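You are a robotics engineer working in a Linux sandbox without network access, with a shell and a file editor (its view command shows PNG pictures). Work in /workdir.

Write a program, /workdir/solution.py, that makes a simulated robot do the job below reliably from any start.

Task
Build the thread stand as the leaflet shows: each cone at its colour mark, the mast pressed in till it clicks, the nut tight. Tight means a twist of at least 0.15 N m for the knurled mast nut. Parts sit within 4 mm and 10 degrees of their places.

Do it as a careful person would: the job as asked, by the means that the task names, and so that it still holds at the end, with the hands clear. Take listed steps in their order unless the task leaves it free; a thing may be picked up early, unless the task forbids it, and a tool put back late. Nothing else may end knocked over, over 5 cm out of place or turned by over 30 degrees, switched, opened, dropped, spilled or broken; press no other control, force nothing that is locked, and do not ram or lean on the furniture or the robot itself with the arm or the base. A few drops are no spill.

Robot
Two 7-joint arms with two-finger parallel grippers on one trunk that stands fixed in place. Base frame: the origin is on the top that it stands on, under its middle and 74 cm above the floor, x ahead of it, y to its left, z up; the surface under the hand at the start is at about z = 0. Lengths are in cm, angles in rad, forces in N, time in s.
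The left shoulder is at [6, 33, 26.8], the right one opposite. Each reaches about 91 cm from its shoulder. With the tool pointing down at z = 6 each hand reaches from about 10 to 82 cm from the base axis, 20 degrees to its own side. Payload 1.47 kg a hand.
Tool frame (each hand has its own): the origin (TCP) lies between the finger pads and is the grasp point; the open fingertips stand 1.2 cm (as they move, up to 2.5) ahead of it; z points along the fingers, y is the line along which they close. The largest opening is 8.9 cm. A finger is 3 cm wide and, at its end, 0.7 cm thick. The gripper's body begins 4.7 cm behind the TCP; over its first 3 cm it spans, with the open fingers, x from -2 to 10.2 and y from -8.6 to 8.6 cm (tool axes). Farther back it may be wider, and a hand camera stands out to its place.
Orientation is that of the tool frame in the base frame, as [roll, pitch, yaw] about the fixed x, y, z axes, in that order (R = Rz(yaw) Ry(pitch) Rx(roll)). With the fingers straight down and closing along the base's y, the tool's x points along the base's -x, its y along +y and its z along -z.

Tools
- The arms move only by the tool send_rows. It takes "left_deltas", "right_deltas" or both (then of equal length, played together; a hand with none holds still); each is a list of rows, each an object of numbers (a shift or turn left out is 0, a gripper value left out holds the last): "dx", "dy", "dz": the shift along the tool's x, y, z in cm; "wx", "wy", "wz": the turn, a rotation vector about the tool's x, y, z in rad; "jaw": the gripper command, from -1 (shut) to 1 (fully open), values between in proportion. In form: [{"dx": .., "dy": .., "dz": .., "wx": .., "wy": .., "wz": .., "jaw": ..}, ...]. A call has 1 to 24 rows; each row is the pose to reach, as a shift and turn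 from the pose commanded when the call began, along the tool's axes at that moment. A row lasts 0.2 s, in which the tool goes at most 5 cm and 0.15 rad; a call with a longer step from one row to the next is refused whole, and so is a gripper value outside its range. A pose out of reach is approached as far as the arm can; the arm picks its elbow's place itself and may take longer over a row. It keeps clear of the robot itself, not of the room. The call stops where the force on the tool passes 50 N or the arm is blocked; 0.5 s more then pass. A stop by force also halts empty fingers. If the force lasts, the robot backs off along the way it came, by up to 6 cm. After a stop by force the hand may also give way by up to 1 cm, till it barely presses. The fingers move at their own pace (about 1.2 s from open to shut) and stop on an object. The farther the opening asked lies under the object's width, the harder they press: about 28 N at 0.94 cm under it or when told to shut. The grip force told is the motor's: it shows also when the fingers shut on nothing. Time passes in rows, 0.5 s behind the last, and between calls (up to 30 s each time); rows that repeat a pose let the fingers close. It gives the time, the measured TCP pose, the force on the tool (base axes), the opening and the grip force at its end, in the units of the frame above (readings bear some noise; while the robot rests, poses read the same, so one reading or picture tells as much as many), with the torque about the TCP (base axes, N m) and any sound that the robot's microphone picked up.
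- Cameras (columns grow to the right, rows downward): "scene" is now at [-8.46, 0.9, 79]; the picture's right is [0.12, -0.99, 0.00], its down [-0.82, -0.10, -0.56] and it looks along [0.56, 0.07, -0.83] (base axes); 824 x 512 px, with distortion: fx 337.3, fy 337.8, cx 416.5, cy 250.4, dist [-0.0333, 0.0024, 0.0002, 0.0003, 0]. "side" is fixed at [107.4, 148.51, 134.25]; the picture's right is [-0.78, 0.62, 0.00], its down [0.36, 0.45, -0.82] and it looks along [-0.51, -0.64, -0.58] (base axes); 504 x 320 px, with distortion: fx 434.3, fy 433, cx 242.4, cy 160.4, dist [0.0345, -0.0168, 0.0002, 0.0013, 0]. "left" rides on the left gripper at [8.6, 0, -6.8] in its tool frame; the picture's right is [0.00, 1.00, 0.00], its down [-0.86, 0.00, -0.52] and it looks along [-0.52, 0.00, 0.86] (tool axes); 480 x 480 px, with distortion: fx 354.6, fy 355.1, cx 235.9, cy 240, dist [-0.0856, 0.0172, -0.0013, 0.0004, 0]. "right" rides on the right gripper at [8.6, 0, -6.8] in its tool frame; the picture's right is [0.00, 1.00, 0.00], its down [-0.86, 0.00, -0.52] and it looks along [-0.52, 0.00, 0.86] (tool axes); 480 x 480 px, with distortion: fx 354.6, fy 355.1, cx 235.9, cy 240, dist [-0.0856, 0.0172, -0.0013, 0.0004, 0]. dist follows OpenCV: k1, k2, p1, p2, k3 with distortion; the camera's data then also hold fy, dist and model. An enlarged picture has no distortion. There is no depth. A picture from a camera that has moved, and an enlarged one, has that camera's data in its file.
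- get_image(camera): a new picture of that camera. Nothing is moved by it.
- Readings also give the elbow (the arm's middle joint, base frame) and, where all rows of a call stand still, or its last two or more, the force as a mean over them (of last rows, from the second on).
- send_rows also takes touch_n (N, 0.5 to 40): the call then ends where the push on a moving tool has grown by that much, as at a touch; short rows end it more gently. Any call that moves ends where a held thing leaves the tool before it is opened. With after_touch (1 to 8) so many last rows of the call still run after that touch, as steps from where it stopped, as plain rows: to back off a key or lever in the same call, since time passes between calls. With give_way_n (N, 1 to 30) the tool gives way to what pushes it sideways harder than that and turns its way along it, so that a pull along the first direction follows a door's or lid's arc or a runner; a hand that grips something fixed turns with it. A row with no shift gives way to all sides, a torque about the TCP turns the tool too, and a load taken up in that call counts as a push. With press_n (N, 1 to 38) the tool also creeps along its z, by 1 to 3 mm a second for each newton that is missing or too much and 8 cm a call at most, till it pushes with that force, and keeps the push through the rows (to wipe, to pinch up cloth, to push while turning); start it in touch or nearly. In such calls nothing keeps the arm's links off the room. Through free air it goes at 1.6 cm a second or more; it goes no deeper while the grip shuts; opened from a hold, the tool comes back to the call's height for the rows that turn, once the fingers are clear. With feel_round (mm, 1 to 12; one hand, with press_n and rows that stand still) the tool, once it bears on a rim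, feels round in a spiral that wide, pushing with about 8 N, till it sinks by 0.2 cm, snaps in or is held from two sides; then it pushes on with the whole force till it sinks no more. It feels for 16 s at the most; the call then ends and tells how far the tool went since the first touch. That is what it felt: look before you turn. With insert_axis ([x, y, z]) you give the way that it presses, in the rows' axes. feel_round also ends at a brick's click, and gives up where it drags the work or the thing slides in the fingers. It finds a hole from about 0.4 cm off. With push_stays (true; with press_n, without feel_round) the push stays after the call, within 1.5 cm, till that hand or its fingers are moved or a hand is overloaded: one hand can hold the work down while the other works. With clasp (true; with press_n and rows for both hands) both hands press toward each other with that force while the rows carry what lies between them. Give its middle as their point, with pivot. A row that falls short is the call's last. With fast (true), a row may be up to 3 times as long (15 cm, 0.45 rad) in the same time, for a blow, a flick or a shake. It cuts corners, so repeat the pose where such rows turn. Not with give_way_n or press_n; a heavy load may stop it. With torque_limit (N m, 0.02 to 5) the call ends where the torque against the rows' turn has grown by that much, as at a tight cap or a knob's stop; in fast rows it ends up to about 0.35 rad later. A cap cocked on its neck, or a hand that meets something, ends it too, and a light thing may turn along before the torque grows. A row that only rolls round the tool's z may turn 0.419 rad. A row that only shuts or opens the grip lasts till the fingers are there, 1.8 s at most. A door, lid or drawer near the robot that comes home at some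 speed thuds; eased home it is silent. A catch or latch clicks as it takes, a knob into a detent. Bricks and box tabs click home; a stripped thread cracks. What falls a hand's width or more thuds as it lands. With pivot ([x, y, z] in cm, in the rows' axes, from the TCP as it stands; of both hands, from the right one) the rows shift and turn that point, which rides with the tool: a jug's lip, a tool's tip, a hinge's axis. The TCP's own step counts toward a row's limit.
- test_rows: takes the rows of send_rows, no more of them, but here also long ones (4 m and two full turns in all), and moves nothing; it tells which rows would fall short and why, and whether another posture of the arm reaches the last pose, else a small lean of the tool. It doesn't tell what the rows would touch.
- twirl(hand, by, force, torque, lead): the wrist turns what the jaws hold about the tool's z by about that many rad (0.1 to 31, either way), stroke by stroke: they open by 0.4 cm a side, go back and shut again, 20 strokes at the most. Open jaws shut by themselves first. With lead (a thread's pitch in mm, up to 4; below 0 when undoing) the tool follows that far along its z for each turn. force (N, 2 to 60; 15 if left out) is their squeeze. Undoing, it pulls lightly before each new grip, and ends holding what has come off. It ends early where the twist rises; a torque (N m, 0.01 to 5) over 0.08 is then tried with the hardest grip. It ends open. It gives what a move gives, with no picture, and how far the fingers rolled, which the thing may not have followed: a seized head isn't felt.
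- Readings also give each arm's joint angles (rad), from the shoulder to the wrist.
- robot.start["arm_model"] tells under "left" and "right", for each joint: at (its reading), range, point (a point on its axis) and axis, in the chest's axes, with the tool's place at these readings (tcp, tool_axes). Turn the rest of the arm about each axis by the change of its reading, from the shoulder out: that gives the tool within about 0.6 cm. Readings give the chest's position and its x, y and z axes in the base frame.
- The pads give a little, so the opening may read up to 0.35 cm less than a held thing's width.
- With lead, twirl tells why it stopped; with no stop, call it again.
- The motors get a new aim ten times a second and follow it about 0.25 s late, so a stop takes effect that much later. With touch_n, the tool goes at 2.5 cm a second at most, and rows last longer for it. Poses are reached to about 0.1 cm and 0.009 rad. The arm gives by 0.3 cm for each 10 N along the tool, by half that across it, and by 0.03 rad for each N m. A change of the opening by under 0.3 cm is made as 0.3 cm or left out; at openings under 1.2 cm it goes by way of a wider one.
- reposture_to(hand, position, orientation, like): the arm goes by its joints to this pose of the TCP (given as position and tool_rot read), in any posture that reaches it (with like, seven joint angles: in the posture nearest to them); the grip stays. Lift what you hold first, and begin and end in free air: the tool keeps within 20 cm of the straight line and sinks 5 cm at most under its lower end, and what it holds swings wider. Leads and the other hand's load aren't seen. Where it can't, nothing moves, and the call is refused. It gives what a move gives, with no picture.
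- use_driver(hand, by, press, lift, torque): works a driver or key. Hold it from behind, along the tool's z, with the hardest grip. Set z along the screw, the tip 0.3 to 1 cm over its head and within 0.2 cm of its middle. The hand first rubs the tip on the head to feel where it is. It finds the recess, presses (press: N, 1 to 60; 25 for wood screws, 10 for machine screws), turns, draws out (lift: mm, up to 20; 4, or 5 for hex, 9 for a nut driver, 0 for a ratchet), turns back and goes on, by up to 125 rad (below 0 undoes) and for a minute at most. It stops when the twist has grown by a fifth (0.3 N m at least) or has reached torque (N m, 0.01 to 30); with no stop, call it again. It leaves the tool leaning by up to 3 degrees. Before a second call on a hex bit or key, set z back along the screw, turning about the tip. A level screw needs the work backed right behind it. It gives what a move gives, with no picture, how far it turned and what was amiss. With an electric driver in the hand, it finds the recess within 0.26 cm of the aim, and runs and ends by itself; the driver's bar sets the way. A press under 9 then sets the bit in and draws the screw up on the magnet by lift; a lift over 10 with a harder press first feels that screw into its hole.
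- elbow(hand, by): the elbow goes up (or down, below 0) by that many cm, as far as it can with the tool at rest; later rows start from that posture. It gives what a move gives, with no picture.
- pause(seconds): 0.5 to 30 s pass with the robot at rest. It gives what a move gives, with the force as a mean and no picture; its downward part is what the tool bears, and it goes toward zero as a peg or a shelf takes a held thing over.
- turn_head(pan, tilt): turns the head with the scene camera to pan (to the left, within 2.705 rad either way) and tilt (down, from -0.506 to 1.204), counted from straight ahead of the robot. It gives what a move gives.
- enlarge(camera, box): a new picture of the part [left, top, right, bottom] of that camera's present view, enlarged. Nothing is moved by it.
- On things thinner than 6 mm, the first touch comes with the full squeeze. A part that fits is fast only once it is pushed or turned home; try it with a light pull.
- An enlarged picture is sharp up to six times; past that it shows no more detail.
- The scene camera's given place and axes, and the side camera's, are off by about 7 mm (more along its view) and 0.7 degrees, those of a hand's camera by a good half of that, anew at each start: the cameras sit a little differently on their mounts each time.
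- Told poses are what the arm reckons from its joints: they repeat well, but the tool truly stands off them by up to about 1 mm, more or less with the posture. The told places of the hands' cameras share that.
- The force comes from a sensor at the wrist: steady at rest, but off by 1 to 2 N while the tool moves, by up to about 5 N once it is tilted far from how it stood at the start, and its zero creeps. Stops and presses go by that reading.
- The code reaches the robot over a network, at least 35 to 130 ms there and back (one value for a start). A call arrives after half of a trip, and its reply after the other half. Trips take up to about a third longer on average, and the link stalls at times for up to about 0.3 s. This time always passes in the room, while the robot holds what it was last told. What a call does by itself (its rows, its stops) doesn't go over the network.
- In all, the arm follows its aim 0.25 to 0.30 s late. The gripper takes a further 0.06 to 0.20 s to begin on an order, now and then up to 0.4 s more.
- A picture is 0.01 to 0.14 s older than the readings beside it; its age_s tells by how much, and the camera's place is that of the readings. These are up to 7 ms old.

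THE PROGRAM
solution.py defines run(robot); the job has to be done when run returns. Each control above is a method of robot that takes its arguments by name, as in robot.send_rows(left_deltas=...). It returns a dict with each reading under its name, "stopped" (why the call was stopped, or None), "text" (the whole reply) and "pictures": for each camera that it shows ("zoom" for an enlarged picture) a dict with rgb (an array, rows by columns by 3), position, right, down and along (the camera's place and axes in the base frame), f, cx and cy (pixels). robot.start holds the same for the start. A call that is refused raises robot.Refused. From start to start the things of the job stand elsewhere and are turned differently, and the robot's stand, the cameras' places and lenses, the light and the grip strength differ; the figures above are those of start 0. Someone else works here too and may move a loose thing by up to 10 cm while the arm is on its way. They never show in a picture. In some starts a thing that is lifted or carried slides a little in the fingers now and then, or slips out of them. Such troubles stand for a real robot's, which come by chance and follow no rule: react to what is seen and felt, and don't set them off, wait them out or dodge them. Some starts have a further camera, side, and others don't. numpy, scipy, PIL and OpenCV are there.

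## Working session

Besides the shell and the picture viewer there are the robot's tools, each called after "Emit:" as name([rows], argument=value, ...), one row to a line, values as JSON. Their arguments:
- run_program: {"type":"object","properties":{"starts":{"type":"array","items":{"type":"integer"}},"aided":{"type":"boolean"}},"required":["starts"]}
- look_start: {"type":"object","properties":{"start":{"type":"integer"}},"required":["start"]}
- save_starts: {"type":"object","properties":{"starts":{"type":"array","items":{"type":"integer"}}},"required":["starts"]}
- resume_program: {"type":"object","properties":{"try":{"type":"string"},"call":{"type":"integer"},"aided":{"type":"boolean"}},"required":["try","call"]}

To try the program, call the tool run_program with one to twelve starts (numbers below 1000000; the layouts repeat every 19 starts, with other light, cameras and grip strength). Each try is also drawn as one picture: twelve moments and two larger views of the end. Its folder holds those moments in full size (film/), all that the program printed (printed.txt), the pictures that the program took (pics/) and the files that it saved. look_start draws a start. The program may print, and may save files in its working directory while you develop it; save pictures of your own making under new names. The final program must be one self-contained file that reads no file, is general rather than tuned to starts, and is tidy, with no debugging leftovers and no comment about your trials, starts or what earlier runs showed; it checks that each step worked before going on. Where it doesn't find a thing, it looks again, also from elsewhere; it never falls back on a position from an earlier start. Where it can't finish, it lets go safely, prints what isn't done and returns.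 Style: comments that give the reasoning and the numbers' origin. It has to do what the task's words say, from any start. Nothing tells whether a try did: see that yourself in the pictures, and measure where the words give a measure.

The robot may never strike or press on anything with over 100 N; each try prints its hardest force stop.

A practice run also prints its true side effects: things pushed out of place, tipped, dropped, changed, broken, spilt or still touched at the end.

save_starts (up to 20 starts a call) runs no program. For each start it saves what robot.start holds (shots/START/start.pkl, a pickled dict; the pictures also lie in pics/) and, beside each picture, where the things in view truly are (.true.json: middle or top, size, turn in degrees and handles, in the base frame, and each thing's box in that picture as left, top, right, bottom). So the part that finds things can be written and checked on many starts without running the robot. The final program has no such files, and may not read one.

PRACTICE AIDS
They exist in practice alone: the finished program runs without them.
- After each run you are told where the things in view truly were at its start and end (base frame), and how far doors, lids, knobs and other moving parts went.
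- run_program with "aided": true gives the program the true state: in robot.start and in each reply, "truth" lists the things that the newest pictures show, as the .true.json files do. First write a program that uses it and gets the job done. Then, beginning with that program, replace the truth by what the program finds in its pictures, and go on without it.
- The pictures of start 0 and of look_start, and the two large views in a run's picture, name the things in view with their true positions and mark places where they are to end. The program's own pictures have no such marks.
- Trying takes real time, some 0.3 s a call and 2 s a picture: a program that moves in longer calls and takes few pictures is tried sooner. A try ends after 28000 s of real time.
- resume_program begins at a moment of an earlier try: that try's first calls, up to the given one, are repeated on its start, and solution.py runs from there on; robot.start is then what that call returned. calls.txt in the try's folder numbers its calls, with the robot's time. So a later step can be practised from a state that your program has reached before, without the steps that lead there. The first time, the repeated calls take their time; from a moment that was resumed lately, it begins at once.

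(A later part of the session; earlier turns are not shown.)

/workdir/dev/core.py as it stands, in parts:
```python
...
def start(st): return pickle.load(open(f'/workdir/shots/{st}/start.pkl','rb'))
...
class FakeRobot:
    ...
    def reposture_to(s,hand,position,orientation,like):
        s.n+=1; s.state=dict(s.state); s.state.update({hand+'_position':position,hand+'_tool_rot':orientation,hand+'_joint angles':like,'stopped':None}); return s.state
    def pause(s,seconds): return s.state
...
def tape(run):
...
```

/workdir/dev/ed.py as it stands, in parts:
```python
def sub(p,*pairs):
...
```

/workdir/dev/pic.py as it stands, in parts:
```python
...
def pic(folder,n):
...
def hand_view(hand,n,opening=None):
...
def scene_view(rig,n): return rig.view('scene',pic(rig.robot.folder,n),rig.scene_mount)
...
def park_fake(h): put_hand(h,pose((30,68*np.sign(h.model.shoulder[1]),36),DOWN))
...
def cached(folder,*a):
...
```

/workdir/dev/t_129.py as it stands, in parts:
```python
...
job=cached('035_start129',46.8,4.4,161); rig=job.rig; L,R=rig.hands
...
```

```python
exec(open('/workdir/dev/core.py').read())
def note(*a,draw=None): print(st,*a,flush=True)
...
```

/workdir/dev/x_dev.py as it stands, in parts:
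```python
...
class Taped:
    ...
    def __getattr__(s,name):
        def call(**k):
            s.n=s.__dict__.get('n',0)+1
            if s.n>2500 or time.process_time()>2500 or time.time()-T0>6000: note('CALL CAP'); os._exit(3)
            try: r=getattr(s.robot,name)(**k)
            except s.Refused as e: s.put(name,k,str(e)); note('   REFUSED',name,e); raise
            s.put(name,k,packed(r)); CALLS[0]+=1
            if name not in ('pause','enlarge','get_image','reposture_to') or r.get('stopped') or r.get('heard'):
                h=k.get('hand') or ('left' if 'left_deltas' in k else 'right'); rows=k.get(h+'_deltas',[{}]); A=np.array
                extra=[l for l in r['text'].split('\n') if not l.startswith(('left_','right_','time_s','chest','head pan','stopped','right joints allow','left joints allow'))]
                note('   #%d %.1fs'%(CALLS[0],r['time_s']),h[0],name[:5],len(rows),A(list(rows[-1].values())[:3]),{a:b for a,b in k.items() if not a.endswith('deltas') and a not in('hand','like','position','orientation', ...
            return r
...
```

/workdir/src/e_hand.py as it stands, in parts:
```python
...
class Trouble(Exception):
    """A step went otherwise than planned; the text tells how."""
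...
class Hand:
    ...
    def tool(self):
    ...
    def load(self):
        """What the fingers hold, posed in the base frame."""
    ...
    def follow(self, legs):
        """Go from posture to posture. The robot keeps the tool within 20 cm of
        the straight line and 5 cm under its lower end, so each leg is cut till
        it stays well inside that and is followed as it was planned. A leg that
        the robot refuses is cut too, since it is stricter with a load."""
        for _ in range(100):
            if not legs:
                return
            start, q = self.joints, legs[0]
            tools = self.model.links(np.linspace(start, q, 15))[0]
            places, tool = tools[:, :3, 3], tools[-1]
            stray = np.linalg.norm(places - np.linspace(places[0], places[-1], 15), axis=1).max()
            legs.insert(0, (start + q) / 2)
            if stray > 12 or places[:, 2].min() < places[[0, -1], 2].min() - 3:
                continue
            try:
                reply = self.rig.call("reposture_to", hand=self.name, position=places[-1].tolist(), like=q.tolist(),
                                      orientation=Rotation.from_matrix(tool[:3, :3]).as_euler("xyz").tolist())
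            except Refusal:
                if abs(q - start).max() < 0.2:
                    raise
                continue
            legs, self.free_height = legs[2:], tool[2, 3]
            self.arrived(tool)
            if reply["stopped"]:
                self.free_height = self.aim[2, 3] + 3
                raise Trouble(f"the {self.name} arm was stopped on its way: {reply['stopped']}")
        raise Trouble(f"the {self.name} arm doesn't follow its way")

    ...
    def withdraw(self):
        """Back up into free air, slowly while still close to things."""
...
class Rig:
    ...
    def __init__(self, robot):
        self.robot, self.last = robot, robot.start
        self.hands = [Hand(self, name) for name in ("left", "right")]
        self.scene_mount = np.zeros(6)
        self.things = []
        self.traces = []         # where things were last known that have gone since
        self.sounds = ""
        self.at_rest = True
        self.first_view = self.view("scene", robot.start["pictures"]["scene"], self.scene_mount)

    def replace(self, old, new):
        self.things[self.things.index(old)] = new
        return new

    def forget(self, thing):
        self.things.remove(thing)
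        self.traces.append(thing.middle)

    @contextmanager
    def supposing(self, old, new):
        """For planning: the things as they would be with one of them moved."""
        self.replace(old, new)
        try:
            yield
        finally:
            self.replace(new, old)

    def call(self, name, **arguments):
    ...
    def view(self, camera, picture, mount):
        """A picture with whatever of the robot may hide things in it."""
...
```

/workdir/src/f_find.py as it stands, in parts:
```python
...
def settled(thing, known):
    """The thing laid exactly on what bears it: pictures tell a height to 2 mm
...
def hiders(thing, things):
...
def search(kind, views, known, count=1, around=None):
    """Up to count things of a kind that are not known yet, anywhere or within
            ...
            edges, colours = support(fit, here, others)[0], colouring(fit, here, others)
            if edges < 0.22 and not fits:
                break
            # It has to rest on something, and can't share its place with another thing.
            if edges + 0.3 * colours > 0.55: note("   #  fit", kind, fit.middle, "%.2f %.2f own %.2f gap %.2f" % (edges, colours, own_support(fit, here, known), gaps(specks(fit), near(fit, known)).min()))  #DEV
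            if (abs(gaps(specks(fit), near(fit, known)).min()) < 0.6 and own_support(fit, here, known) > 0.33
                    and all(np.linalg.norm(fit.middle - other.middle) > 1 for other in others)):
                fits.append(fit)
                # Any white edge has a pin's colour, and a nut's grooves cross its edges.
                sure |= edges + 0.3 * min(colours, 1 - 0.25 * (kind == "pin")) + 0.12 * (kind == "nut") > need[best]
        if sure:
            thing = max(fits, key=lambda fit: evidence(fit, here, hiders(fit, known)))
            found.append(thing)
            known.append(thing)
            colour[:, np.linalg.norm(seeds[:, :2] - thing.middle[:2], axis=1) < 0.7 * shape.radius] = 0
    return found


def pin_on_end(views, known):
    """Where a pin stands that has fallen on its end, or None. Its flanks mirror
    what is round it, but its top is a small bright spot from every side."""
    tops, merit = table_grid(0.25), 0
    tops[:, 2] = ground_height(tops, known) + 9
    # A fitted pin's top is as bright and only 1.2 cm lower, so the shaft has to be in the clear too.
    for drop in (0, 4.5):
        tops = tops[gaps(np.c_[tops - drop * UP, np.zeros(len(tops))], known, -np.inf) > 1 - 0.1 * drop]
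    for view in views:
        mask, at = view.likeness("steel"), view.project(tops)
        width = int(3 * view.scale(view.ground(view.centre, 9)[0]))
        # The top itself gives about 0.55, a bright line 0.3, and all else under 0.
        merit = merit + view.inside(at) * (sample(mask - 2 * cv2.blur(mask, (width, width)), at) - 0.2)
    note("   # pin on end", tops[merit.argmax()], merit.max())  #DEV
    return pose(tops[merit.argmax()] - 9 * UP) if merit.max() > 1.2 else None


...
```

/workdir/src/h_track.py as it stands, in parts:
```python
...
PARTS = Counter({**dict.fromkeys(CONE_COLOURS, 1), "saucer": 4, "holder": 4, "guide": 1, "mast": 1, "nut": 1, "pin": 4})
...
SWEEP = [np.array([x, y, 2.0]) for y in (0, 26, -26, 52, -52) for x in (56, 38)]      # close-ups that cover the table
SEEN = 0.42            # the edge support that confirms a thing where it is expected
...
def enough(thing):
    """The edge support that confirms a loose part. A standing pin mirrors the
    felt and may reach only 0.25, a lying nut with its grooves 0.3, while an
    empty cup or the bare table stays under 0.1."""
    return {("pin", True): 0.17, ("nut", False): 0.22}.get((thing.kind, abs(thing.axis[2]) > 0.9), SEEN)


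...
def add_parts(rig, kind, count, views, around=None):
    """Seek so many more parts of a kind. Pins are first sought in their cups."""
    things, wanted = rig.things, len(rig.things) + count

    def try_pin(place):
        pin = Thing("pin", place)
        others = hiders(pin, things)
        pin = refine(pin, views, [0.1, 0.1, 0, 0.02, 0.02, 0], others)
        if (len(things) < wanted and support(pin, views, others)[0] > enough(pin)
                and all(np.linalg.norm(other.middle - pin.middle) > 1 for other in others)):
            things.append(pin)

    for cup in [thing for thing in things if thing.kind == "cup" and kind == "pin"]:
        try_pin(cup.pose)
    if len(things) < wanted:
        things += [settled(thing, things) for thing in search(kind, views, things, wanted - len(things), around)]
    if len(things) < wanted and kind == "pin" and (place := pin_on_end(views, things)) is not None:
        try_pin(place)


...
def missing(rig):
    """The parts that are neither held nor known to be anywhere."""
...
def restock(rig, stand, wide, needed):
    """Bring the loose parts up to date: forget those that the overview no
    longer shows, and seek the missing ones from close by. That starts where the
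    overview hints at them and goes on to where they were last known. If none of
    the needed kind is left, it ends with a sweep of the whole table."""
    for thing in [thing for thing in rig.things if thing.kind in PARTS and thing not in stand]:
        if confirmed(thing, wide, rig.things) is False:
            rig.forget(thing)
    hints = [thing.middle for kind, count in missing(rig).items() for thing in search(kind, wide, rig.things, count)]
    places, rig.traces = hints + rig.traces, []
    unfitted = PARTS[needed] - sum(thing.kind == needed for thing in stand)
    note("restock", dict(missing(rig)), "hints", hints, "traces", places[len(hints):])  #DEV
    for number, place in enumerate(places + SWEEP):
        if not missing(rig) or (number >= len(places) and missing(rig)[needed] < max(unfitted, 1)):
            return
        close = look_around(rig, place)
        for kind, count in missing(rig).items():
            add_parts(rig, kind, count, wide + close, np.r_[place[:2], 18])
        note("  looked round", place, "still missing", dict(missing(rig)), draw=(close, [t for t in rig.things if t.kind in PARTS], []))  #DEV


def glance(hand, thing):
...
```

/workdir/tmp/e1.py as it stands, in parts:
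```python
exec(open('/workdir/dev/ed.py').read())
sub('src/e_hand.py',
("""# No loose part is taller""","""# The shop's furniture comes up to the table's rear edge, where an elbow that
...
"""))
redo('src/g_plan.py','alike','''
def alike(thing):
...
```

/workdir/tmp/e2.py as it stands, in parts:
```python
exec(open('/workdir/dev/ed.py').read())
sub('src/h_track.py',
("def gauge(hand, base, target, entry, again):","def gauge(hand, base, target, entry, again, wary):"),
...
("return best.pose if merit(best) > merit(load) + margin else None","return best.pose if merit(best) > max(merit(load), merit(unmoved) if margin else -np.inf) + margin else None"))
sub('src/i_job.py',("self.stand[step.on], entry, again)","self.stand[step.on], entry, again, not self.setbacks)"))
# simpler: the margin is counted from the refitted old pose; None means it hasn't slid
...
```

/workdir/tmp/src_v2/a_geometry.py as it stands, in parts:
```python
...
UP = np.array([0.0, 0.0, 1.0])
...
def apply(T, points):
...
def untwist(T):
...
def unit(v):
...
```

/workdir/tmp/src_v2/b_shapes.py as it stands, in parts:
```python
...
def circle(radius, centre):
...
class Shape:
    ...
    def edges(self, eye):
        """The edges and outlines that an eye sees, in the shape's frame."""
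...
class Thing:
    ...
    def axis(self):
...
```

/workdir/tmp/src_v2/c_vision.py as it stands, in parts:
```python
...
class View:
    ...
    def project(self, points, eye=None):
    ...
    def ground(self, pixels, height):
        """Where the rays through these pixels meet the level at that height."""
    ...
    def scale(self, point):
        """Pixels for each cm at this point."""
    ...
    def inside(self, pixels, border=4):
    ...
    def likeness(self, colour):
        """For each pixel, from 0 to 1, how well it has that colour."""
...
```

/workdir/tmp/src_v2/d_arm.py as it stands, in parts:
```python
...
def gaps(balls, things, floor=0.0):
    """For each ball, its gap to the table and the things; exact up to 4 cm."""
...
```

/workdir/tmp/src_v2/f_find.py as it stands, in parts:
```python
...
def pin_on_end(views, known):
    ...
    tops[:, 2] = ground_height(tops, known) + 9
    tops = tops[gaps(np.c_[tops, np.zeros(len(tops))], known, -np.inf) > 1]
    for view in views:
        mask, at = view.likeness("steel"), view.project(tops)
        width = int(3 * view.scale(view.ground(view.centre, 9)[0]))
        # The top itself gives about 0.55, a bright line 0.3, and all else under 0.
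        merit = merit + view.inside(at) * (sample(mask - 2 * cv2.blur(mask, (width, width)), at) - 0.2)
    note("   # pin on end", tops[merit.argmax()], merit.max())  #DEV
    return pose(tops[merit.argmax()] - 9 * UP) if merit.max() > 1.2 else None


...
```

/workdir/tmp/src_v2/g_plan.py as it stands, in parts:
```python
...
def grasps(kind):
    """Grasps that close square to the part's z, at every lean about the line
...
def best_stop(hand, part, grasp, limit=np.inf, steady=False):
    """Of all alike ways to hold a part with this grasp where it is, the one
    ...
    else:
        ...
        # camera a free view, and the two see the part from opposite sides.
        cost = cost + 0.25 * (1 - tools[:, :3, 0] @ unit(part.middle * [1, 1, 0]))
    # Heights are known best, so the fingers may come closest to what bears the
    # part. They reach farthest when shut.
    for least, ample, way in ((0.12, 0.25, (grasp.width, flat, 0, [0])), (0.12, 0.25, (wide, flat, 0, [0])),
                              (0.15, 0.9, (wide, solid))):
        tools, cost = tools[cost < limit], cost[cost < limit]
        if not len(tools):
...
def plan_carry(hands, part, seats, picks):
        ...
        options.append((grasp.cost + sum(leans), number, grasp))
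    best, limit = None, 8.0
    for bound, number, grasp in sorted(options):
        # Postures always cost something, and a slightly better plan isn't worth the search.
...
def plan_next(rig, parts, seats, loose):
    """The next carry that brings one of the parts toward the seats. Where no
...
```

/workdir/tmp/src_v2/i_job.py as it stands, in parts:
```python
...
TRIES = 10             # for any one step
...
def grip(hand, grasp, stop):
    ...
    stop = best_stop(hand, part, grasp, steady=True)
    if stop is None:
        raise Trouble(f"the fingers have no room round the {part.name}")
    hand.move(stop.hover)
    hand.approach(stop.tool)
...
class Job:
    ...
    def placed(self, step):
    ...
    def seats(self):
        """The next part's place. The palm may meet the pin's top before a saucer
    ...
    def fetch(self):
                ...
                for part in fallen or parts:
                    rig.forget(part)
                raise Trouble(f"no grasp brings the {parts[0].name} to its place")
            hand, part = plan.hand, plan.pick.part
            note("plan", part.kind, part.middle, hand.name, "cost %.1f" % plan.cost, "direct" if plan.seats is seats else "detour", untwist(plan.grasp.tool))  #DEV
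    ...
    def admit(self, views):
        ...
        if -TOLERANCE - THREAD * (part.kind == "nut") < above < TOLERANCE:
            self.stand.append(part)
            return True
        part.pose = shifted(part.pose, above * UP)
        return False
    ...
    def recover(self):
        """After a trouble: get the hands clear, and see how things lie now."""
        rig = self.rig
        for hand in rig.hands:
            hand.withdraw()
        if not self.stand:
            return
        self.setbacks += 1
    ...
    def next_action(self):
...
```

```bash
cd /workdir; export OMP_NUM_THREADS=1; cat > /tmp/e3.py <<'E'
exec(open('/workdir/dev/ed.py').read())
sub('src/e_hand.py',
("""        self.traces = []         # where things were last known that have gone since
""","""        self.traces = []         # where things were last known that have gone since
        # What the present step has learnt from its troubles: the tool poses at
        # which they came, the parts that weren't there when the hand came for
        # them, and by how much the fingers may now graze a part's neighbours.
        self.shunned, self.absent, self.slack = [], [], 0.0
"""))
sub('src/g_plan.py',
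("""        cost = cost + 0.25 * (1 - tools[:, :3, 0] @ unit(part.middle * [1, 1, 0]))
""","""        cost = cost + 0.25 * (1 - tools[:, :3, 0] @ unit(part.middle * [1, 1, 0]))
        # What went wrong is tried from another side, with other things behind it in the pictures.
        repeats = [np.exp(-np.square(tools[:, :3, :3] - tool[:3, :3]).sum((1, 2))) for tool in hand.rig.shunned
                   if np.linalg.norm((tool[:3, 3] - part.middle)[:2]) < 6]
        cost = cost + np.minimum(0.6 * sum(repeats), 1.8)
"""),
("(0.15, 0.9, (wide, solid))):","(0.15 - hand.rig.slack, 0.9, (wide, solid))):"),
("    best, limit = None, 8.0\n","    best, limit = None, 8 + 10 * hands[0].rig.slack\n"))
sub('src/f_find.py',
("""                # Any white edge has a pin's colour, and a nut's grooves cross its edges.
                sure |= edges + 0.3 * min(colours, 1 - 0.25 * (kind == "pin")) + 0.12 * (kind == "nut") > need[best]
""","""                # Any white edge has a pin's colour. Its own edges are faint, as
                # it mirrors what it lies on, and a nut's are crossed by grooves.
                merit = edges + 0.3 * min(colours, 1 - 0.25 * (kind == "pin"))
                sure |= merit + 0.12 * (kind in ("pin", "nut")) > need[best]
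"""))
sub('src/h_track.py',
("""    felt and may reach only 0.25, a lying nut with its grooves 0.3, while an
    empty cup or the bare table stays under 0.1.\"\"\"
    return {("pin", True): 0.17, ("nut", False): 0.22}.get((thing.kind, abs(thing.axis[2]) > 0.9), SEEN)
""","""    felt and may reach only 0.25, a lying one 0.4, a lying nut with its grooves
    0.3, while an empty cup or the bare table stays under 0.1.\"\"\"
    least = {("pin", True): 0.17, ("pin", False): 0.27, ("nut", False): 0.22}
    return least.get((thing.kind, abs(thing.axis[2]) > 0.9), SEEN)
"""))
E
python3 /tmp/e3.py; cat > dev/t_129b.py <<'E'
exec(open('/workdir/dev/t_129.py').read().split("for W,C")[0])
T=[Thing(k,p) for k,p in pickle.load(open('/workdir/tmp/y452.pkl','rb'))]; part=T[-1]; rig.things.append(part)
for rig.slack in (0.1,0.2,0.3,0.5):
    picks=[(round(s.cost+g.cost,1),untwist(s.tool)[3:].round(2).tolist()) for g in grasps('yellow') if (s:=best_stop(L,part,g))]
    print(rig.slack,len(picks),sorted(picks)[:4])
    loose=[t for t in rig.things if t.kind in PARTS and t not in job.stand]
    t0=time.time(); p=plan_next(rig,[part],job.seats(),loose); print('plan',p and (p.cost,p.hand.name,p.pick.cost,p.pick.part.kind,p.pick.tool[:3,2]),'%.0fs'%(time.time()-t0),flush=True)
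E
timeout 500 python3 dev/t_129b.py; cat runs/035_start129/pics/499_zoom.json
```

```text
0.1 2 [(3.0, [-1.9, -2.07, 0.7]), (3.3, [1.94, -1.78, -0.33])]
plan (3.3913471119498126, 'left', 1.5936160942279527, 'yellow', array([-0.48, -0.18, -0.86])) 7s
0.2 4 [(2.7, [-1.88, -1.91, 0.42]), (2.7, [-1.88, -1.91, 0.42]), (2.9, [-1.9, -2.07, 0.7]), (3.1, [1.94, -1.78, -0.33])]
plan (3.039416207913984, 'left', 1.9620053824374917, 'yellow', array([-0.5 ,  0.08, -0.86])) 6s
0.3 5 [(2.5, [-1.88, -1.91, 0.42]), (2.6, [-1.88, -1.91, 0.42]), (2.7, [-1.9, -2.07, 0.7]), (3.0, [1.94, -1.78, -0.33])]
plan (2.8804535112571856, 'left', 1.8030426857806934, 'yellow', array([-0.5 ,  0.08, -0.86])) 7s
0.5 12 [(2.3, [-1.88, -1.91, 0.42]), (2.4, [-1.88, -1.91, 0.42]), (2.5, [-1.9, -2.07, 0.7]), (2.8, [1.94, -1.78, -0.33])]
plan (2.6692747480025623, 'left', 1.59186392252607, 'yellow', array([-0.5 ,  0.08, -0.86])) 7s
{"position": [32.02, 26.21, 20.82], "right": [0.8656, 0.0372, -0.4994], "down": [0.3554, -0.7482, 0.5603], "along": [-0.3528, -0.6624, -0.6608], "f": 712.3, "cx": -30.5, "cy": 427.4, "age_s": 0.048}
```

```bash
cd /workdir; export OMP_NUM_THREADS=1; cat > /tmp/e4.py <<'E'
exec(open('/workdir/dev/ed.py').read())
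sub('src/e_hand.py',
("""    @contextmanager
    def supposing""","""    def phantoms(self):
        \"\"\"What was twice taken for a part and wasn't one. The search passes these over.\"\"\"
        return [a for a, b in itertools.combinations(self.absent, 2) if np.linalg.norm(a.middle - b.middle) < 1.5]

    def dare_more(self):
        self.slack = min(self.slack + 0.1, 0.4)

    @contextmanager
    def supposing"""))
sub('src/h_track.py',
("""    things, wanted = rig.things, len(rig.things) + count
""","""    things, wanted, phantoms = rig.things, len(rig.things) + count, rig.phantoms()
"""),
("others = hiders(pin, things)\n","others = hiders(pin, things + phantoms)\n"),
("""        things += [settled(thing, things) for thing in search(kind, views, things, wanted - len(things), around)]
""","""        found = search(kind, views, things + phantoms, wanted - len(things), around)
        things += [settled(thing, things) for thing in found]
"""),
("pin_on_end(views, things))","pin_on_end(views, things + phantoms))"),
("""    hints = [thing.middle for kind, count in missing(rig).items() for thing in search(kind, wide, rig.things, count)]
""","""    hints = [thing.middle for kind, count in missing(rig).items()
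             for thing in search(kind, wide, rig.things + rig.phantoms(), count)]
"""),
("""[t for t in rig.things if t.kind in PARTS], []))  #DEV
""","""[t for t in rig.things if t.kind in PARTS], []))  #DEV
    rig.absent = []          # with nothing else to be found, a phantom may be the part after all
"""))
sub('src/i_job.py',
("""    if stop is None:
        raise Trouble(f"the fingers have no room""","""    if stop is None:
        rig.dare_more()
        raise Trouble(f"the fingers have no room"""),
("""                    rig.forget(part)
                raise Trouble(f"no grasp brings""","""                    rig.forget(part)
                rig.dare_more()
                raise Trouble(f"no grasp brings"""),
("""                rig.forget(part)
                raise Trouble(f"the {part.name} is no longer where it was")""","""                rig.forget(part)
                rig.absent.append(part)
                raise Trouble(f"the {part.name} is no longer where it was")"""),
("""            self.stand.append(part)
            return True""","""            self.stand.append(part)
            rig.shunned, rig.absent, rig.slack = [], [], 0.0
            return True"""),
("""        rig = self.rig
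        for hand in rig.hands:
            hand.withdraw()
""","""        rig = self.rig
        for hand in rig.hands:
            rig.shunned.append(hand.tool)
            hand.withdraw()
"""))
E
python3 /tmp/e4.py; sed -n '/def build/,/def finish/p' src/i_job.py; sed -n '/^def restored/,/^def [a-z]/p' dev/x_dev.py; cat > /tmp/sp.py <<'E'
exec(open('/workdir/dev/core.py').read())
last=None
for e in tape(30):
    if e[0]=='state' or isinstance(e[2],str) or 'time_s' not in e[2]: continue
    r=e[2]
    if e[0]=='reposture_to' and last and last[e[1]['hand']+'_gripper_width']<6:
        h=e[1]['hand']; d=np.linalg.norm(np.subtract(r[h+'_position'],last[h+'_position'])); dq=abs(np.subtract(r[h+'_joint angles'],last[h+'_joint angles'])).max()
        print('%.0f/%.2f/%.1f/g%.0f'%(d,dq,r['time_s']-last['time_s'],last[h+'_grip_force']),end='  ')
    if e[0]=='reposture_to' and last is not None and not 'shown' in globals(): shown=1; print(r['text'][:600])
    last=r
E
python3 /tmp/sp.py
```

```text
    def build(self):
        """Work through the leaflet, with a few tries for each of its steps."""
        tries = Counter()
        while (action := self.next_action()) and tries[action, len(self.stand)] < TRIES:
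            tries[action, len(self.stand)] += 1
            checkpoint(self, f"{len(self.stand)}{action.__name__[0]}{tries[action, len(self.stand)]}")  #DEV
            try:
                action()
                self.troubled = False
            except (Trouble, ValueError, cv2.error) as trouble:       # the last two from a fit with nothing to go by
                print(f"Trouble: {trouble}.")
                note("!! TROUBLE", trouble, "" if isinstance(trouble, Trouble) else __import__("traceback").format_exc())  #DEV
                self.troubled = True

    def finish(self):
def restored(robot,S):
    st=dict(robot.start); st.update(S['start']); st['pictures']={c:dict(p,rgb=np.zeros(p['rgb'],np.uint8)) for c,p in S['start']['pictures'].items()}; robot.start=st
    job=Job(robot); rig=job.rig; job.steps=[Step(*s) for s in S.get("steps",job.steps)]; rig.scene_mount[:]=S['scene']; CALLS[0]=S['calls']; rig.at_rest=False
    for h,s in zip(rig.hands,S['hands']):
        h.mount[:]=s['mount']; h.camera=np.array(s['camera']); h.model.limits=np.array(s['limits']); h.held=s['held'] and Thing(s['held'][0],np.array(s['held'][1]))
        vars(h).update(s.get('plain',{})); h.aim=np.array(s.get('aim',h.aim))
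    rig.things=[Thing(k,twist(untwist(np.array(p)))) for k,p in S['things']]; job.stand=[rig.things[i] for i in S['stand']]
    vars(job).update(S.get('job',{})); vars(rig).update(S.get('rig',{})); rig.traces=[np.array(t) for t in S.get('traces',[])]
    return job
def begin(robot):
time_s: 3.6
left_position: [25.96, 59.97, 36.01]
left_tool_rot: [3.142, 0.002, -2.355]
left_wrist_force: [0.0, 0.0, 0.3]
left_torque: [-0.01, 0.01, 0.0]
left_gripper_width: 8.88
left_grip_force: 0.1
left_joint angles: [0.499, -0.963, -0.805, 2.054, -0.656, 1.812, -2.571]
left_elbow: [-11.51, 46.89, 46.52]
right_position: [46.21, 0.87, 33.8]
right_tool_rot: [-3.14, -0.002, 3.142]
right_wrist_force: [0.0, 0.1, -0.1]
right_torque: [-0.01, 0.0, 0.0]
right_gripper_width: 8.88
right_grip_force: 0.0
right_joint angles: [0.534, 0.171, 0.187, 1.52, -0.033, 1.456, -2.419]
right_elbow: [14.22, -27.01, 54
47/0.80/2.6/g0  57/0.80/1.8/g0  23/0.46/2.3/g28  27/0.44/1.3/g28  44/0.48/1.3/g0  40/0.68/2.5/g28  35/0.52/1.4/g0  29/0.56/1.7/g28  23/0.48/2.1/g0  20/0.60/1.5/g28  14/0.25/2.2/g23  14/0.28/1.1/g23  24/0.48/1.4/g25  33/0.34/1.4/g25  23/0.92/2.3/g25  21/1.00/2.1/g25  37/1.12/2.1/g0  49/2.02/3.1/g0  46/1.20/6.4/g0  17/2.47/3.8/g0  13/4.34/6.0/g0  47/1.55/8.9/g0  42/0.79/2.5/g0  54/0.79/1.9/g0  33/0.57/1.5/g27  61/1.25/8.3/g0  42/2.21/3.3/g0  44/1.19/2.2/g26  26/0.92/1.9/g0  19/0.76/2.6/g25  35/0.89/2.6/g0  34/0.64/1.7/g27  48/0.82/3.4/g0  38/1.10/2.8/g0  22/0.72/2.4/g0  45/1.00/2.1/g26  34/1.06/2.8/g0  30/0.79/2.6/g24  42/0.82/1.9/g0  42/1.14/2.5/g25  31/0.63/1.7/g0  18/0.35/2.3/g26  17/0.23/1.1/g26  32/0.57/2.2/g0  33/0.66/1.7/g0  43/1.03/2.2/g28  40/0.94/1.9/g28  1/1.78/2.8/g0  26/0.70/2.4/g0  30/0.69/2.4/g0  29/0.74/1.8/g25  26/0.62/2.5/g25  11/0.73/1.7/g0  13/0.73/1.7/g0  24/0.69/1.8/g26  11/0.71/1.6/g25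  16/0.76/1.7/g0  22/0.67/1.5/g0  54/1.03/2.6/g0  
```

```bash
cd /workdir; export OMP_NUM_THREADS=1; cat > /tmp/e5.py <<'E'
exec(open('/workdir/dev/ed.py').read())
sub('src/e_hand.py',
("""        # What the present step has learnt from its troubles: the tool poses at
        # which they came, the parts that weren't there when the hand came for
        # them, and by how much the fingers may now graze a part's neighbours.
        self.shunned, self.absent, self.slack = [], [], 0.0
""",""),
("""        self.first_view = self.view("scene", robot.start["pictures"]["scene"], self.scene_mount)
""","""        self.first_view = self.view("scene", robot.start["pictures"]["scene"], self.scene_mount)
        self.begin_step()

    def begin_step(self):
        \"\"\"Drop what was learnt from the last step's troubles.\"\"\"
        self.shunned = []        # the tool poses at which they came
        self.absent = []         # the parts that weren't there when a hand came for them
        self.slack = 0.0         # by how much the fingers' gap to a part's neighbours is cut
        self.vain_sweeps = 0     # searches of the whole table that found nothing
"""))
sub('src/i_job.py',
("rig.shunned, rig.absent, rig.slack = [], [], 0.0","rig.begin_step()"),
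("""        \"\"\"Work through the leaflet, with a few tries for each of its steps.\"\"\"
        tries = Counter()
        while (action := self.next_action()) and tries[action, len(self.stand)] < TRIES:
""","""        \"\"\"Work through the leaflet, with a few tries for each of its steps. A
        part that three searches of the whole table don't find has left it.\"\"\"
        tries = Counter()
        while (action := self.next_action()) and tries[action, len(self.stand)] < TRIES and self.rig.vain_sweeps < 3:
"""))
sub('src/h_track.py',
("""    rig.absent = []          # with nothing else to be found, a phantom may be the part after all
""","""    if missing(rig)[needed] >= max(unfitted, 1):
        # With nothing else to be found, a phantom may be the part after all.
        rig.absent, rig.vain_sweeps = [], rig.vain_sweeps + 1
"""))
E
python3 /tmp/e5.py; cat > dev/t_137.py <<'E'
exec(open('/workdir/dev/pic.py').read())
job=cached('035_start137',48.2,-13.1,180); rig=job.rig; L,R=rig.hands
rig.things=[t for t in rig.things if t.kind!='pin']
for k in range(3):
    p=job.placed(job.step); job.stand.append(p); rig.things.append(p)
keep=list(rig.things)
for W,h,C in (((260,261,262),R,(266,269,272)),((201,202,203),R,(207,210,213)),((201,202,203),L,(219,222,225)),((201,202,203),L,(229,232,235)),((201,202,203),L,(238,242,245)),((286,287,288),R,(292,295,298)),((286,287,288),L,(304,307,310)),((286,287,288),L,(313,316,319))):
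    rig.things=list(keep); park_fake(L); park_fake(R)
    wide=[scene_view(rig,n) for n in W]; close=[hand_view(h,n,3.0 if h is R else 8.88) for n in C]
    c=close[0].ground(close[0].centre,2)[0]
    if h is R: print('wide',[t.middle for t in search('pin',wide,rig.things,1)])
    n=len(rig.things); add_parts(rig,'pin',1,wide+close,np.r_[np.ravel(c)[:2],18]); print('==',C,c,[(t.middle,t.axis) for t in rig.things[n:]],flush=True)
E
for r in 023_start40 024_start43 026_start36; do grep -n "checkpoint [0-9]r\|TROUBLE" runs/$r/log.txt | head -12; done; timeout 400 python3 dev/t_137.py
```

```text
50:!! TROUBLE the pin slipped out of the right hand 
51:== checkpoint 2r1 call 108 t 204.9 cpu 59 real 241
125:!! TROUBLE the pin is no longer where it was 
126:== checkpoint 4r1 call 204 t 402.2 cpu 98 real 468
148:!! TROUBLE no grasp brings the pin to its place 
149:== checkpoint 4r2 call 237 t 462.4 cpu 125 real 541
169:!! TROUBLE no grasp brings the pin to its place 
170:== checkpoint 4r3 call 243 t 476.0 cpu 134 real 562
190:!! TROUBLE no grasp brings the pin to its place 
191:== checkpoint 4r4 call 246 t 476.0 cpu 144 real 579
211:!! TROUBLE no grasp brings the pin to its place 
212:== checkpoint 4r5 call 249 t 476.0 cpu 153 real 595
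124:!! TROUBLE the pin slipped out of the right hand 
125:== checkpoint 2r1 call 110 t 201.7 cpu 59 real 223
219:!! TROUBLE no loose pin is known 
220:== checkpoint 4r1 call 179 t 325.6 cpu 82 real 356
276:!! TROUBLE no grasp brings the pin to its place 
277:== checkpoint 4r2 call 222 t 410.6 cpu 123 real 459
329:!! TROUBLE no grasp brings the pin to its place 
330:== checkpoint 4r3 call 282 t 536.6 cpu 172 real 603
387:!! TROUBLE no grasp brings the pin to its place 
388:== checkpoint 4r4 call 332 t 645.1 cpu 214 real 725
437:!! TROUBLE no grasp brings the pin to its place 
438:== checkpoint 4r5 call 382 t 752.4 cpu 258 real 849
114:!! TROUBLE the pin slipped out of the right hand 
115:== checkpoint 2r1 call 111 t 202.9 cpu 69 real 250
244:!! TROUBLE the pin slipped out of the right hand 
245:== checkpoint 4r1 call 194 t 358.6 cpu 106 real 443
302:!! TROUBLE no grasp brings the pin to its place 
303:== checkpoint 4r2 call 209 t 390.2 cpu 141 real 505
425:!! TROUBLE the saucer slipped out of the right hand 
426:== checkpoint 6r1 call 289 t 565.6 cpu 174 real 714
592:!! TROUBLE the holder slipped out of the right hand 
759:!! TROUBLE the yellow cone slipped out of the left hand 
879:!! TROUBLE the mast slipped out of the left hand 
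998:!! TROUBLE the guide slipped out of the left hand 
   #  fit pin [ 56.46 -26.9    1.75] 0.37 0.68 own 0.06 gap -0.18
   #  fit pin [ 48.73 -30.15   1.62] 0.37 0.62 own 0.27 gap -0.09
wide []
   #  fit pin [ 48.08 -42.63   1.36] 0.53 0.56 own 0.53 gap -0.40
   #  fit pin [ 48.13 -42.94   1.53] 0.43 0.54 own 0.43 gap -0.28
   #  fit pin [ 47.61 -42.52   1.76] 0.50 0.54 own 0.49 gap -0.09
   #  fit pin [ 47.37 -42.86   1.66] 0.40 0.51 own 0.40 gap -0.08
== (266, 269, 272) [ 43.1  -46.61   2.  ] [(array([ 48.08, -42.63,   1.79]), array([0.99, 0.11, 0.02]))]
   #  fit pin [ 56.58 -26.92   1.69] 0.37 0.67 own 0.06 gap -0.18
   #  fit pin [ 51.92 -27.11   1.67] 0.36 0.67 own 0.09 gap -0.21
   #  fit pin [ 34.04 -31.87   1.67] 0.42 0.49 own 0.08 gap -0.44
wide []
   # pin on end [ 50.75 -13.25  11.1 ] 1.3160759
== (207, 210, 213) [ 43.37 -13.55   2.  ] []
   # pin on end [53.5 28.5 10.2] 1.2529117
== (219, 222, 225) [55.96  0.17  2.  ] []
   # pin on end [53.5 28.5 10.2] 1.2529117
== (229, 232, 235) [37.93  0.23  2.  ] []
   # pin on end [ 58.  -13.5  11.1] 1.3224696
== (238, 242, 245) [56.01 26.14  2.  ] [(array([ 57.9 , -13.37,   6.6 ]), array([-0.02,  0.  ,  1.  ]))]
   #  fit pin [ 62.82 -33.5    1.7 ] 0.40 0.53 own 0.17 gap -0.12
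   #  fit pin [ 34.04 -31.87   1.67] 0.42 0.51 own 0.08 gap -0.42
wide []
   # pin on end [53.5 28.5 10.2] 1.2551359
== (292, 295, 298) [ 41.39 -14.05   2.  ] []
   # pin on end [53.5 28.5 10.2] 1.2551359
== (304, 307, 310) [56.05  0.11  2.  ] []
   # pin on end [53.5 28.5 10.2] 1.2551359
== (313, 316, 319) [37.99  0.08  2.  ] []
```

```bash
cd /workdir; export OMP_NUM_THREADS=1; grep -h "pin on end" runs/02*/log.txt runs/030*/log.txt | sort | uniq -c | sort -k8 -n | tail; cat > /tmp/e6.py <<'E'
exec(open('/workdir/dev/ed.py').read())
sub('src/f_find.py',
("""    # A fitted pin's top is as bright and only 1.2 cm lower, so the shaft has to be in the clear too.
    for drop in (0, 4.5):
        tops = tops[gaps(np.c_[tops - drop * UP, np.zeros(len(tops))], known, -np.inf) > 1 - 0.1 * drop]
""","""    # A fitted pin's top is as bright and only 1.2 cm lower, so the whole shaft has to be in the clear.
    for drop in (0, 4.5):
        tops = tops[gaps(np.c_[tops - drop * UP, np.zeros(len(tops))], known, -np.inf) > 1.5]
"""))
sub('src/h_track.py',
("""    for number, place in enumerate(places + SWEEP):
""","""    sweep = sorted(SWEEP, key=lambda spot: min((np.linalg.norm(spot - place) for place in places), default=0))
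    for number, place in enumerate(places + sweep):
"""))
E
python3 /tmp/e6.py; (timeout 500 python3 dev/replay.py 024_start43 2r1 > tmp/o1.txt 2>&1; timeout 500 python3 dev/replay.py 026_start36 2r1 4r1 >> tmp/o1.txt 2>&1 ) & timeout 400 python3 dev/t_137.py | grep -v "#  fit"; wait; grep -v "confirm\|aim reset" tmp/o1.txt | cut -c1-170; grep -A12 "checkpoint 2r1" runs/024_start43/log.txt | tail -3
```

```text
wide []
== (266, 269, 272) [ 43.1  -46.61   2.  ] [(array([ 48.08, -42.63,   1.79]), array([0.99, 0.11, 0.02]))]
wide []
   # pin on end [ 50.75 -13.25  11.1 ] 1.3160759
== (207, 210, 213) [ 43.37 -13.55   2.  ] []
   # pin on end [53.5 28.5 10.2] 1.2529117
== (219, 222, 225) [55.96  0.17  2.  ] []
   # pin on end [53.5 28.5 10.2] 1.2529117
== (229, 232, 235) [37.93  0.23  2.  ] []
   # pin on end [ 57.   -13.25  11.1 ] 1.3025653
== (238, 242, 245) [56.01 26.14  2.  ] [(array([ 56.95, -13.2 ,   6.6 ]), array([-0.01,  0.01,  1.  ]))]
wide []
   # pin on end [53.5 28.5 10.2] 1.2551359
== (292, 295, 298) [ 41.39 -14.05   2.  ] []
   # pin on end [53.5 28.5 10.2] 1.2551359
== (304, 307, 310) [56.05  0.11  2.  ] []
   # pin on end [53.5 28.5 10.2] 1.2551359
== (313, 316, 319) [37.99  0.08  2.  ] []
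== 2r1
follow stand 0.93 [ 0.02 -0.02  0.    0.    0.   -0.  ] [n1]
   #  fit pin [ 25.74 -21.75   0.49] 0.40 1.00 own 0.39 gap -0.26
   #  fit pin [ 25.73 -21.77   0.49] 0.33 1.00 own 0.32 gap -0.05
restock {'pin': 1} hints [array([ 25.74, -21.75,   0.49])] traces [array([38.61,  7.33, 16.98])]
(end of tape)
== 2r1
follow stand 0.93 [-0.01 -0.03 -0.    0.   -0.    0.  ] [n1]
   #  fit pin [ 37.71 -24.07   1.73] 0.32 0.88 own 0.07 gap -0.10
   #  fit pin [ 33.96 -27.19   1.67] 0.47 0.81 own 0.14 gap -0.51
   #  fit pin [ 33.71 -26.9    1.68] 0.40 0.64 own 0.19 gap -0.04
   #  fit pin [ 33.87 -27.09   1.66] 0.44 0.83 own 0.12 gap -0.27
   #  fit pin [ 33.61 -27.01   1.66] 0.40 0.61 own 0.16 gap -0.26
   #  fit pin [ 40.82 -24.26   1.7 ] 0.41 0.88 own 0.18 gap -0.10
   #  fit pin [ 60.83 -28.67   1.74] 0.45 0.72 own 0.18 gap -0.07
   #  fit pin [ 60.6  -28.72   1.8 ] 0.43 0.87 own 0.04 gap -0.19
   #  fit pin [ 60.01 -28.5    1.68] 0.33 0.85 own 0.24 gap -0.02
   #  fit pin [ 60.03 -29.04   1.71] 0.27 0.95 own 0.16 gap -0.18
   #  fit pin [ 59.3  -28.97   1.7 ] 0.27 0.94 own 0.16 gap -0.11
   #  fit pin [ 57.14 -27.96   1.66] 0.34 0.95 own 0.23 gap -0.10
   #  fit pin [ 57.01 -27.96   1.62] 0.33 0.99 own 0.24 gap -0.30
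   #  fit pin [ 56.43 -27.72   1.64] 0.32 1.00 own 0.23 gap -0.32
   #  fit pin [ 56.62 -27.81   1.73] 0.30 0.99 own 0.23 gap -0.08
   #  fit pin [ 56.53 -27.45   1.69] 0.28 0.97 own 0.20 gap -0.11
   #  fit pin [ 55.8  -27.79   1.73] 0.41 1.00 own 0.28 gap -0.12
   #  fit pin [ 43.32 -24.4    1.73] 0.36 0.82 own 0.14 gap -0.04
   #  fit pin [ 45.1  -24.51   1.72] 0.31 0.83 own 0.08 gap -0.15
restock {'pin': 1} hints [] traces [array([40.82, -4.35, 17.  ])]
(end of tape)
== 4r1
follow stand 0.91 [-0.02 -0.02 -0.    0.   -0.    0.  ] [n2]
   #  fit pin [ 38.07 -24.1    1.69] 0.34 0.86 own 0.06 gap -0.26
   #  fit pin [ 37.69 -24.07   1.7 ] 0.32 0.87 own 0.04 gap -0.14
   #  fit pin [ 33.92 -27.7    1.68] 0.38 0.73 own 0.21 gap -0.02
   #  fit pin [ 33.82 -27.1    1.66] 0.48 0.78 own 0.10 gap -0.35
   #  fit pin [ 33.71 -26.85   1.69] 0.37 0.61 own 0.16 gap -0.08
   #  fit pin [ 33.65 -27.66   1.69] 0.39 0.60 own 0.25 gap -0.07
   #  fit pin [ 42.96 -24.38   1.72] 0.32 0.85 own 0.08 gap -0.10
   #  fit pin [ 60.86 -28.67   1.75] 0.42 0.71 own 0.15 gap -0.05
   #  fit pin [ 60.03 -28.51   1.69] 0.33 0.88 own 0.24 gap -0.01
   #  fit pin [ 60.46 -28.71   1.76] 0.36 0.95 own 0.05 gap -0.25
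   #  fit pin [ 57.13 -27.93   1.65] 0.34 0.95 own 0.23 gap -0.10
   #  fit pin [ 57.01 -27.97   1.61] 0.34 1.00 own 0.29 gap -0.39
   #  fit pin [ 56.31 -27.67   1.72] 0.30 1.00 own 0.21 gap -0.18
   #  fit pin [ 43.74 -24.43   1.71] 0.31 0.84 own 0.10 gap -0.05
restock {'pin': 1} hints [] traces [array([39.41,  0.97, 13.18])]
   #  fit pin [41.6  -7.48  2.55] 0.66 0.62 own 0.65 gap -0.06
   #  fit pin [41.59 -7.49  2.53] 0.65 0.62 own 0.64 gap -0.08
   #  fit pin [41.93 -7.37  2.38] 0.44 0.46 own 0.43 gap -0.26
   #  fit pin [41.87 -7.68  2.56] 0.51 0.38 own 0.49 gap -0.16
   #  fit pin [41.48 -7.5   2.5 ] 0.44 0.39 own 0.42 gap -0.25
  looked round [39.41  0.97 13.18] still missing {} [n3]
   confirm saucer [ 44.03 -33.74   1.8 ] 0.86 1.00
   confirm holder [ 51.64 -31.46   2.9 ] 0.93 1.00
   confirm holder [ 54.97 -19.12   2.9 ] 0.93 1.00
```

```bash
cd /workdir; export OMP_NUM_THREADS=1; cat > /tmp/e7.py <<'E'
exec(open('/workdir/dev/ed.py').read())
sub('src/f_find.py',
("""    # A fitted pin's top is as bright and only 1.2 cm lower, so the whole shaft has to be in the clear.
    for drop in (0, 4.5):
        tops = tops[gaps(np.c_[tops - drop * UP, np.zeros(len(tops))], known, -np.inf) > 1.5]
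    for view in views:
        mask, at = view.likeness("steel"), view.project(tops)
        width = int(3 * view.scale(view.ground(view.centre, 9)[0]))
""","""    tops = tops[gaps(np.c_[tops, np.zeros(len(tops))], known, -np.inf) > 1]
    for view in views:
        mask, at = view.likeness("steel").copy(), view.project(tops)
        width = int(3 * view.scale(view.ground(view.centre, 9)[0]))
        # The known pins' tops are as bright, and are blotted out.
        for top in [apply(thing.pose, 9 * UP) for thing in known if thing.kind == "pin"]:
            if view.inside(view.project(top)):
                cv2.circle(mask, view.project(top).round().astype(int).tolist(), int(0.9 * view.scale(top)), 0, -1)
"""),
("""                # Any white edge has a pin's colour. Its own edges are faint, as
                # it mirrors what it lies on, and a nut's are crossed by grooves.
                merit = edges + 0.3 * min(colours, 1 - 0.25 * (kind == "pin"))
                sure |= merit + 0.12 * (kind in ("pin", "nut")) > need[best]
""","""                # A pin has its colour in a highlight over half its width, and any
                # white edge has more of it. A nut's grooves cross its edges.
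                colours = min(2 * colours, 0.93) if kind == "pin" else colours
                sure |= edges + 0.3 * colours + 0.12 * (kind == "nut") > need[best]
"""))
sub('src/i_job.py',
("""                    rig.forget(part)
                rig.dare_more()
""","""                    rig.forget(part)
                    rig.in_vain.append(part)
                rig.dare_more()
"""),("rig.absent.append","rig.in_vain.append"))
sub('src/h_track.py',("rig.absent, rig.vain_sweeps","rig.in_vain, rig.vain_sweeps"))
sub('src/e_hand.py',("""        self.absent = []         # the parts that weren't there when a hand came for them
""","""        self.in_vain = []        # the parts that were found, but couldn't be taken
"""),("self.absent, 2","self.in_vain, 2"),
("What was twice taken for a part and wasn't one. The search passes these over.","What was found twice in vain is likely no part, so the search passes it over."))
E
python3 /tmp/e7.py; ls dev | tr '\n' ' '; grep -n "pin_on_end" -l dev/*.py; timeout 400 python3 dev/t_137.py | grep -v "#  fit"
```

```text
build.py bundle.py cal.pkl cal4.npy core.py ed.py lg.sh lib0.py m1.py m2.py m3.py m4.py m5.py m6.py m7.py meas.py mo.py mont.py n.py pic.py replay.py t_117.py t_118.py t_118b.py t_122.py t_129.py t_129b.py t_131.py t_137.py t_arm.py t_base.py t_cal.py t_cal2.py t_carve.py t_cups.py t_drop.py t_find.py t_find2.py t_fing.py t_ghost.py t_gn.py t_gn2.py t_gn3.py t_gn4.py t_leaf.py t_nut.py t_nut2.py t_nut3.py t_nut4.py t_nut5.py t_park.py t_pins.py t_pins2.py t_plan.py t_plan2.py t_plan3.py t_ref.py t_room.py t_room2.py t_room3.py t_sh.py t_x.py x_common.py x_dev.py x_drop.py x_e1.py x_e2.py x_e20.py x_e21.py x_e22.py x_e3.py x_guide.py x_survey.py wide []
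== (266, 269, 272) [ 43.1  -46.61   2.  ] [(array([ 48.08, -42.63,   1.79]), array([0.99, 0.11, 0.02]))]
wide []
   # pin on end [53.5 28.5 10.2] 1.0529116
== (207, 210, 213) [ 43.37 -13.55   2.  ] []
   # pin on end [53.5 28.5 10.2] 1.2529117
== (219, 222, 225) [55.96  0.17  2.  ] []
   # pin on end [53.5 28.5 10.2] 1.2529117
== (229, 232, 235) [37.93  0.23  2.  ] []
   # pin on end [ 50.5 -13.   11.1] 0.80712724
== (238, 242, 245) [56.01 26.14  2.  ] []
wide []
   # pin on end [53.5 28.5 10.2] 1.2551359
== (292, 295, 298) [ 41.39 -14.05   2.  ] []
   # pin on end [53.5 28.5 10.2] 1.2551359
== (304, 307, 310) [56.05  0.11  2.  ] []
   # pin on end [53.5 28.5 10.2] 1.2551359
== (313, 316, 319) [37.99  0.08  2.  ] []
```

```bash
cd /workdir; export OMP_NUM_THREADS=1; python3 dev/build.py; awk 'length>120' solution.py; python3 -m pyflakes solution.py 2>/dev/null; python3 - <<'E'
import cv2,glob,numpy as np
ims=[]
for s in (125,129,131,136):
    P=sorted(glob.glob(f'runs/035_start{s}/pics/*.png'))[-2:]
    F=cv2.imread(f'runs/035_start{s}/film.png'); h,w=F.shape[:2]
    row=[cv2.resize(cv2.imread(p),None,fx=330/cv2.imread(p).shape[0],fy=330/cv2.imread(p).shape[0],interpolation=cv2.INTER_AREA) for p in P]
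    L=cv2.imread(sorted(glob.glob(f'runs/035_start{s}/film/*.png'))[-1]); row.append(cv2.resize(L,None,fx=330/L.shape[0],fy=330/L.shape[0],interpolation=cv2.INTER_AREA))
    ims.append(np.hstack(row))
w=min(i.shape[1] for i in ims); cv2.imwrite('tmp/m.jpg',np.vstack([i[:,:w] for i in ims]),[1,88])
E
timeout 250 python3 dev/replay.py 030_start124 9f1 2>&1 | grep -v "aim reset" | cut -c1-200
```

```text
2360 lines
== 9f1
plan holder [ 53.73 -24.5    2.9 ] right cost 1.5 direct [ 1.33  0.    3.56 -0.   -2.88 -0.  ]
spot holder [ 53.79 -24.5    2.9 ] [ 0.06  0.   -0.  ] sup 0.92 1.00 [n1]
grip 1.08 for 2.08 off [-0.01 -0.12  0.62]
TROUBLE the holder is no longer where it was
```

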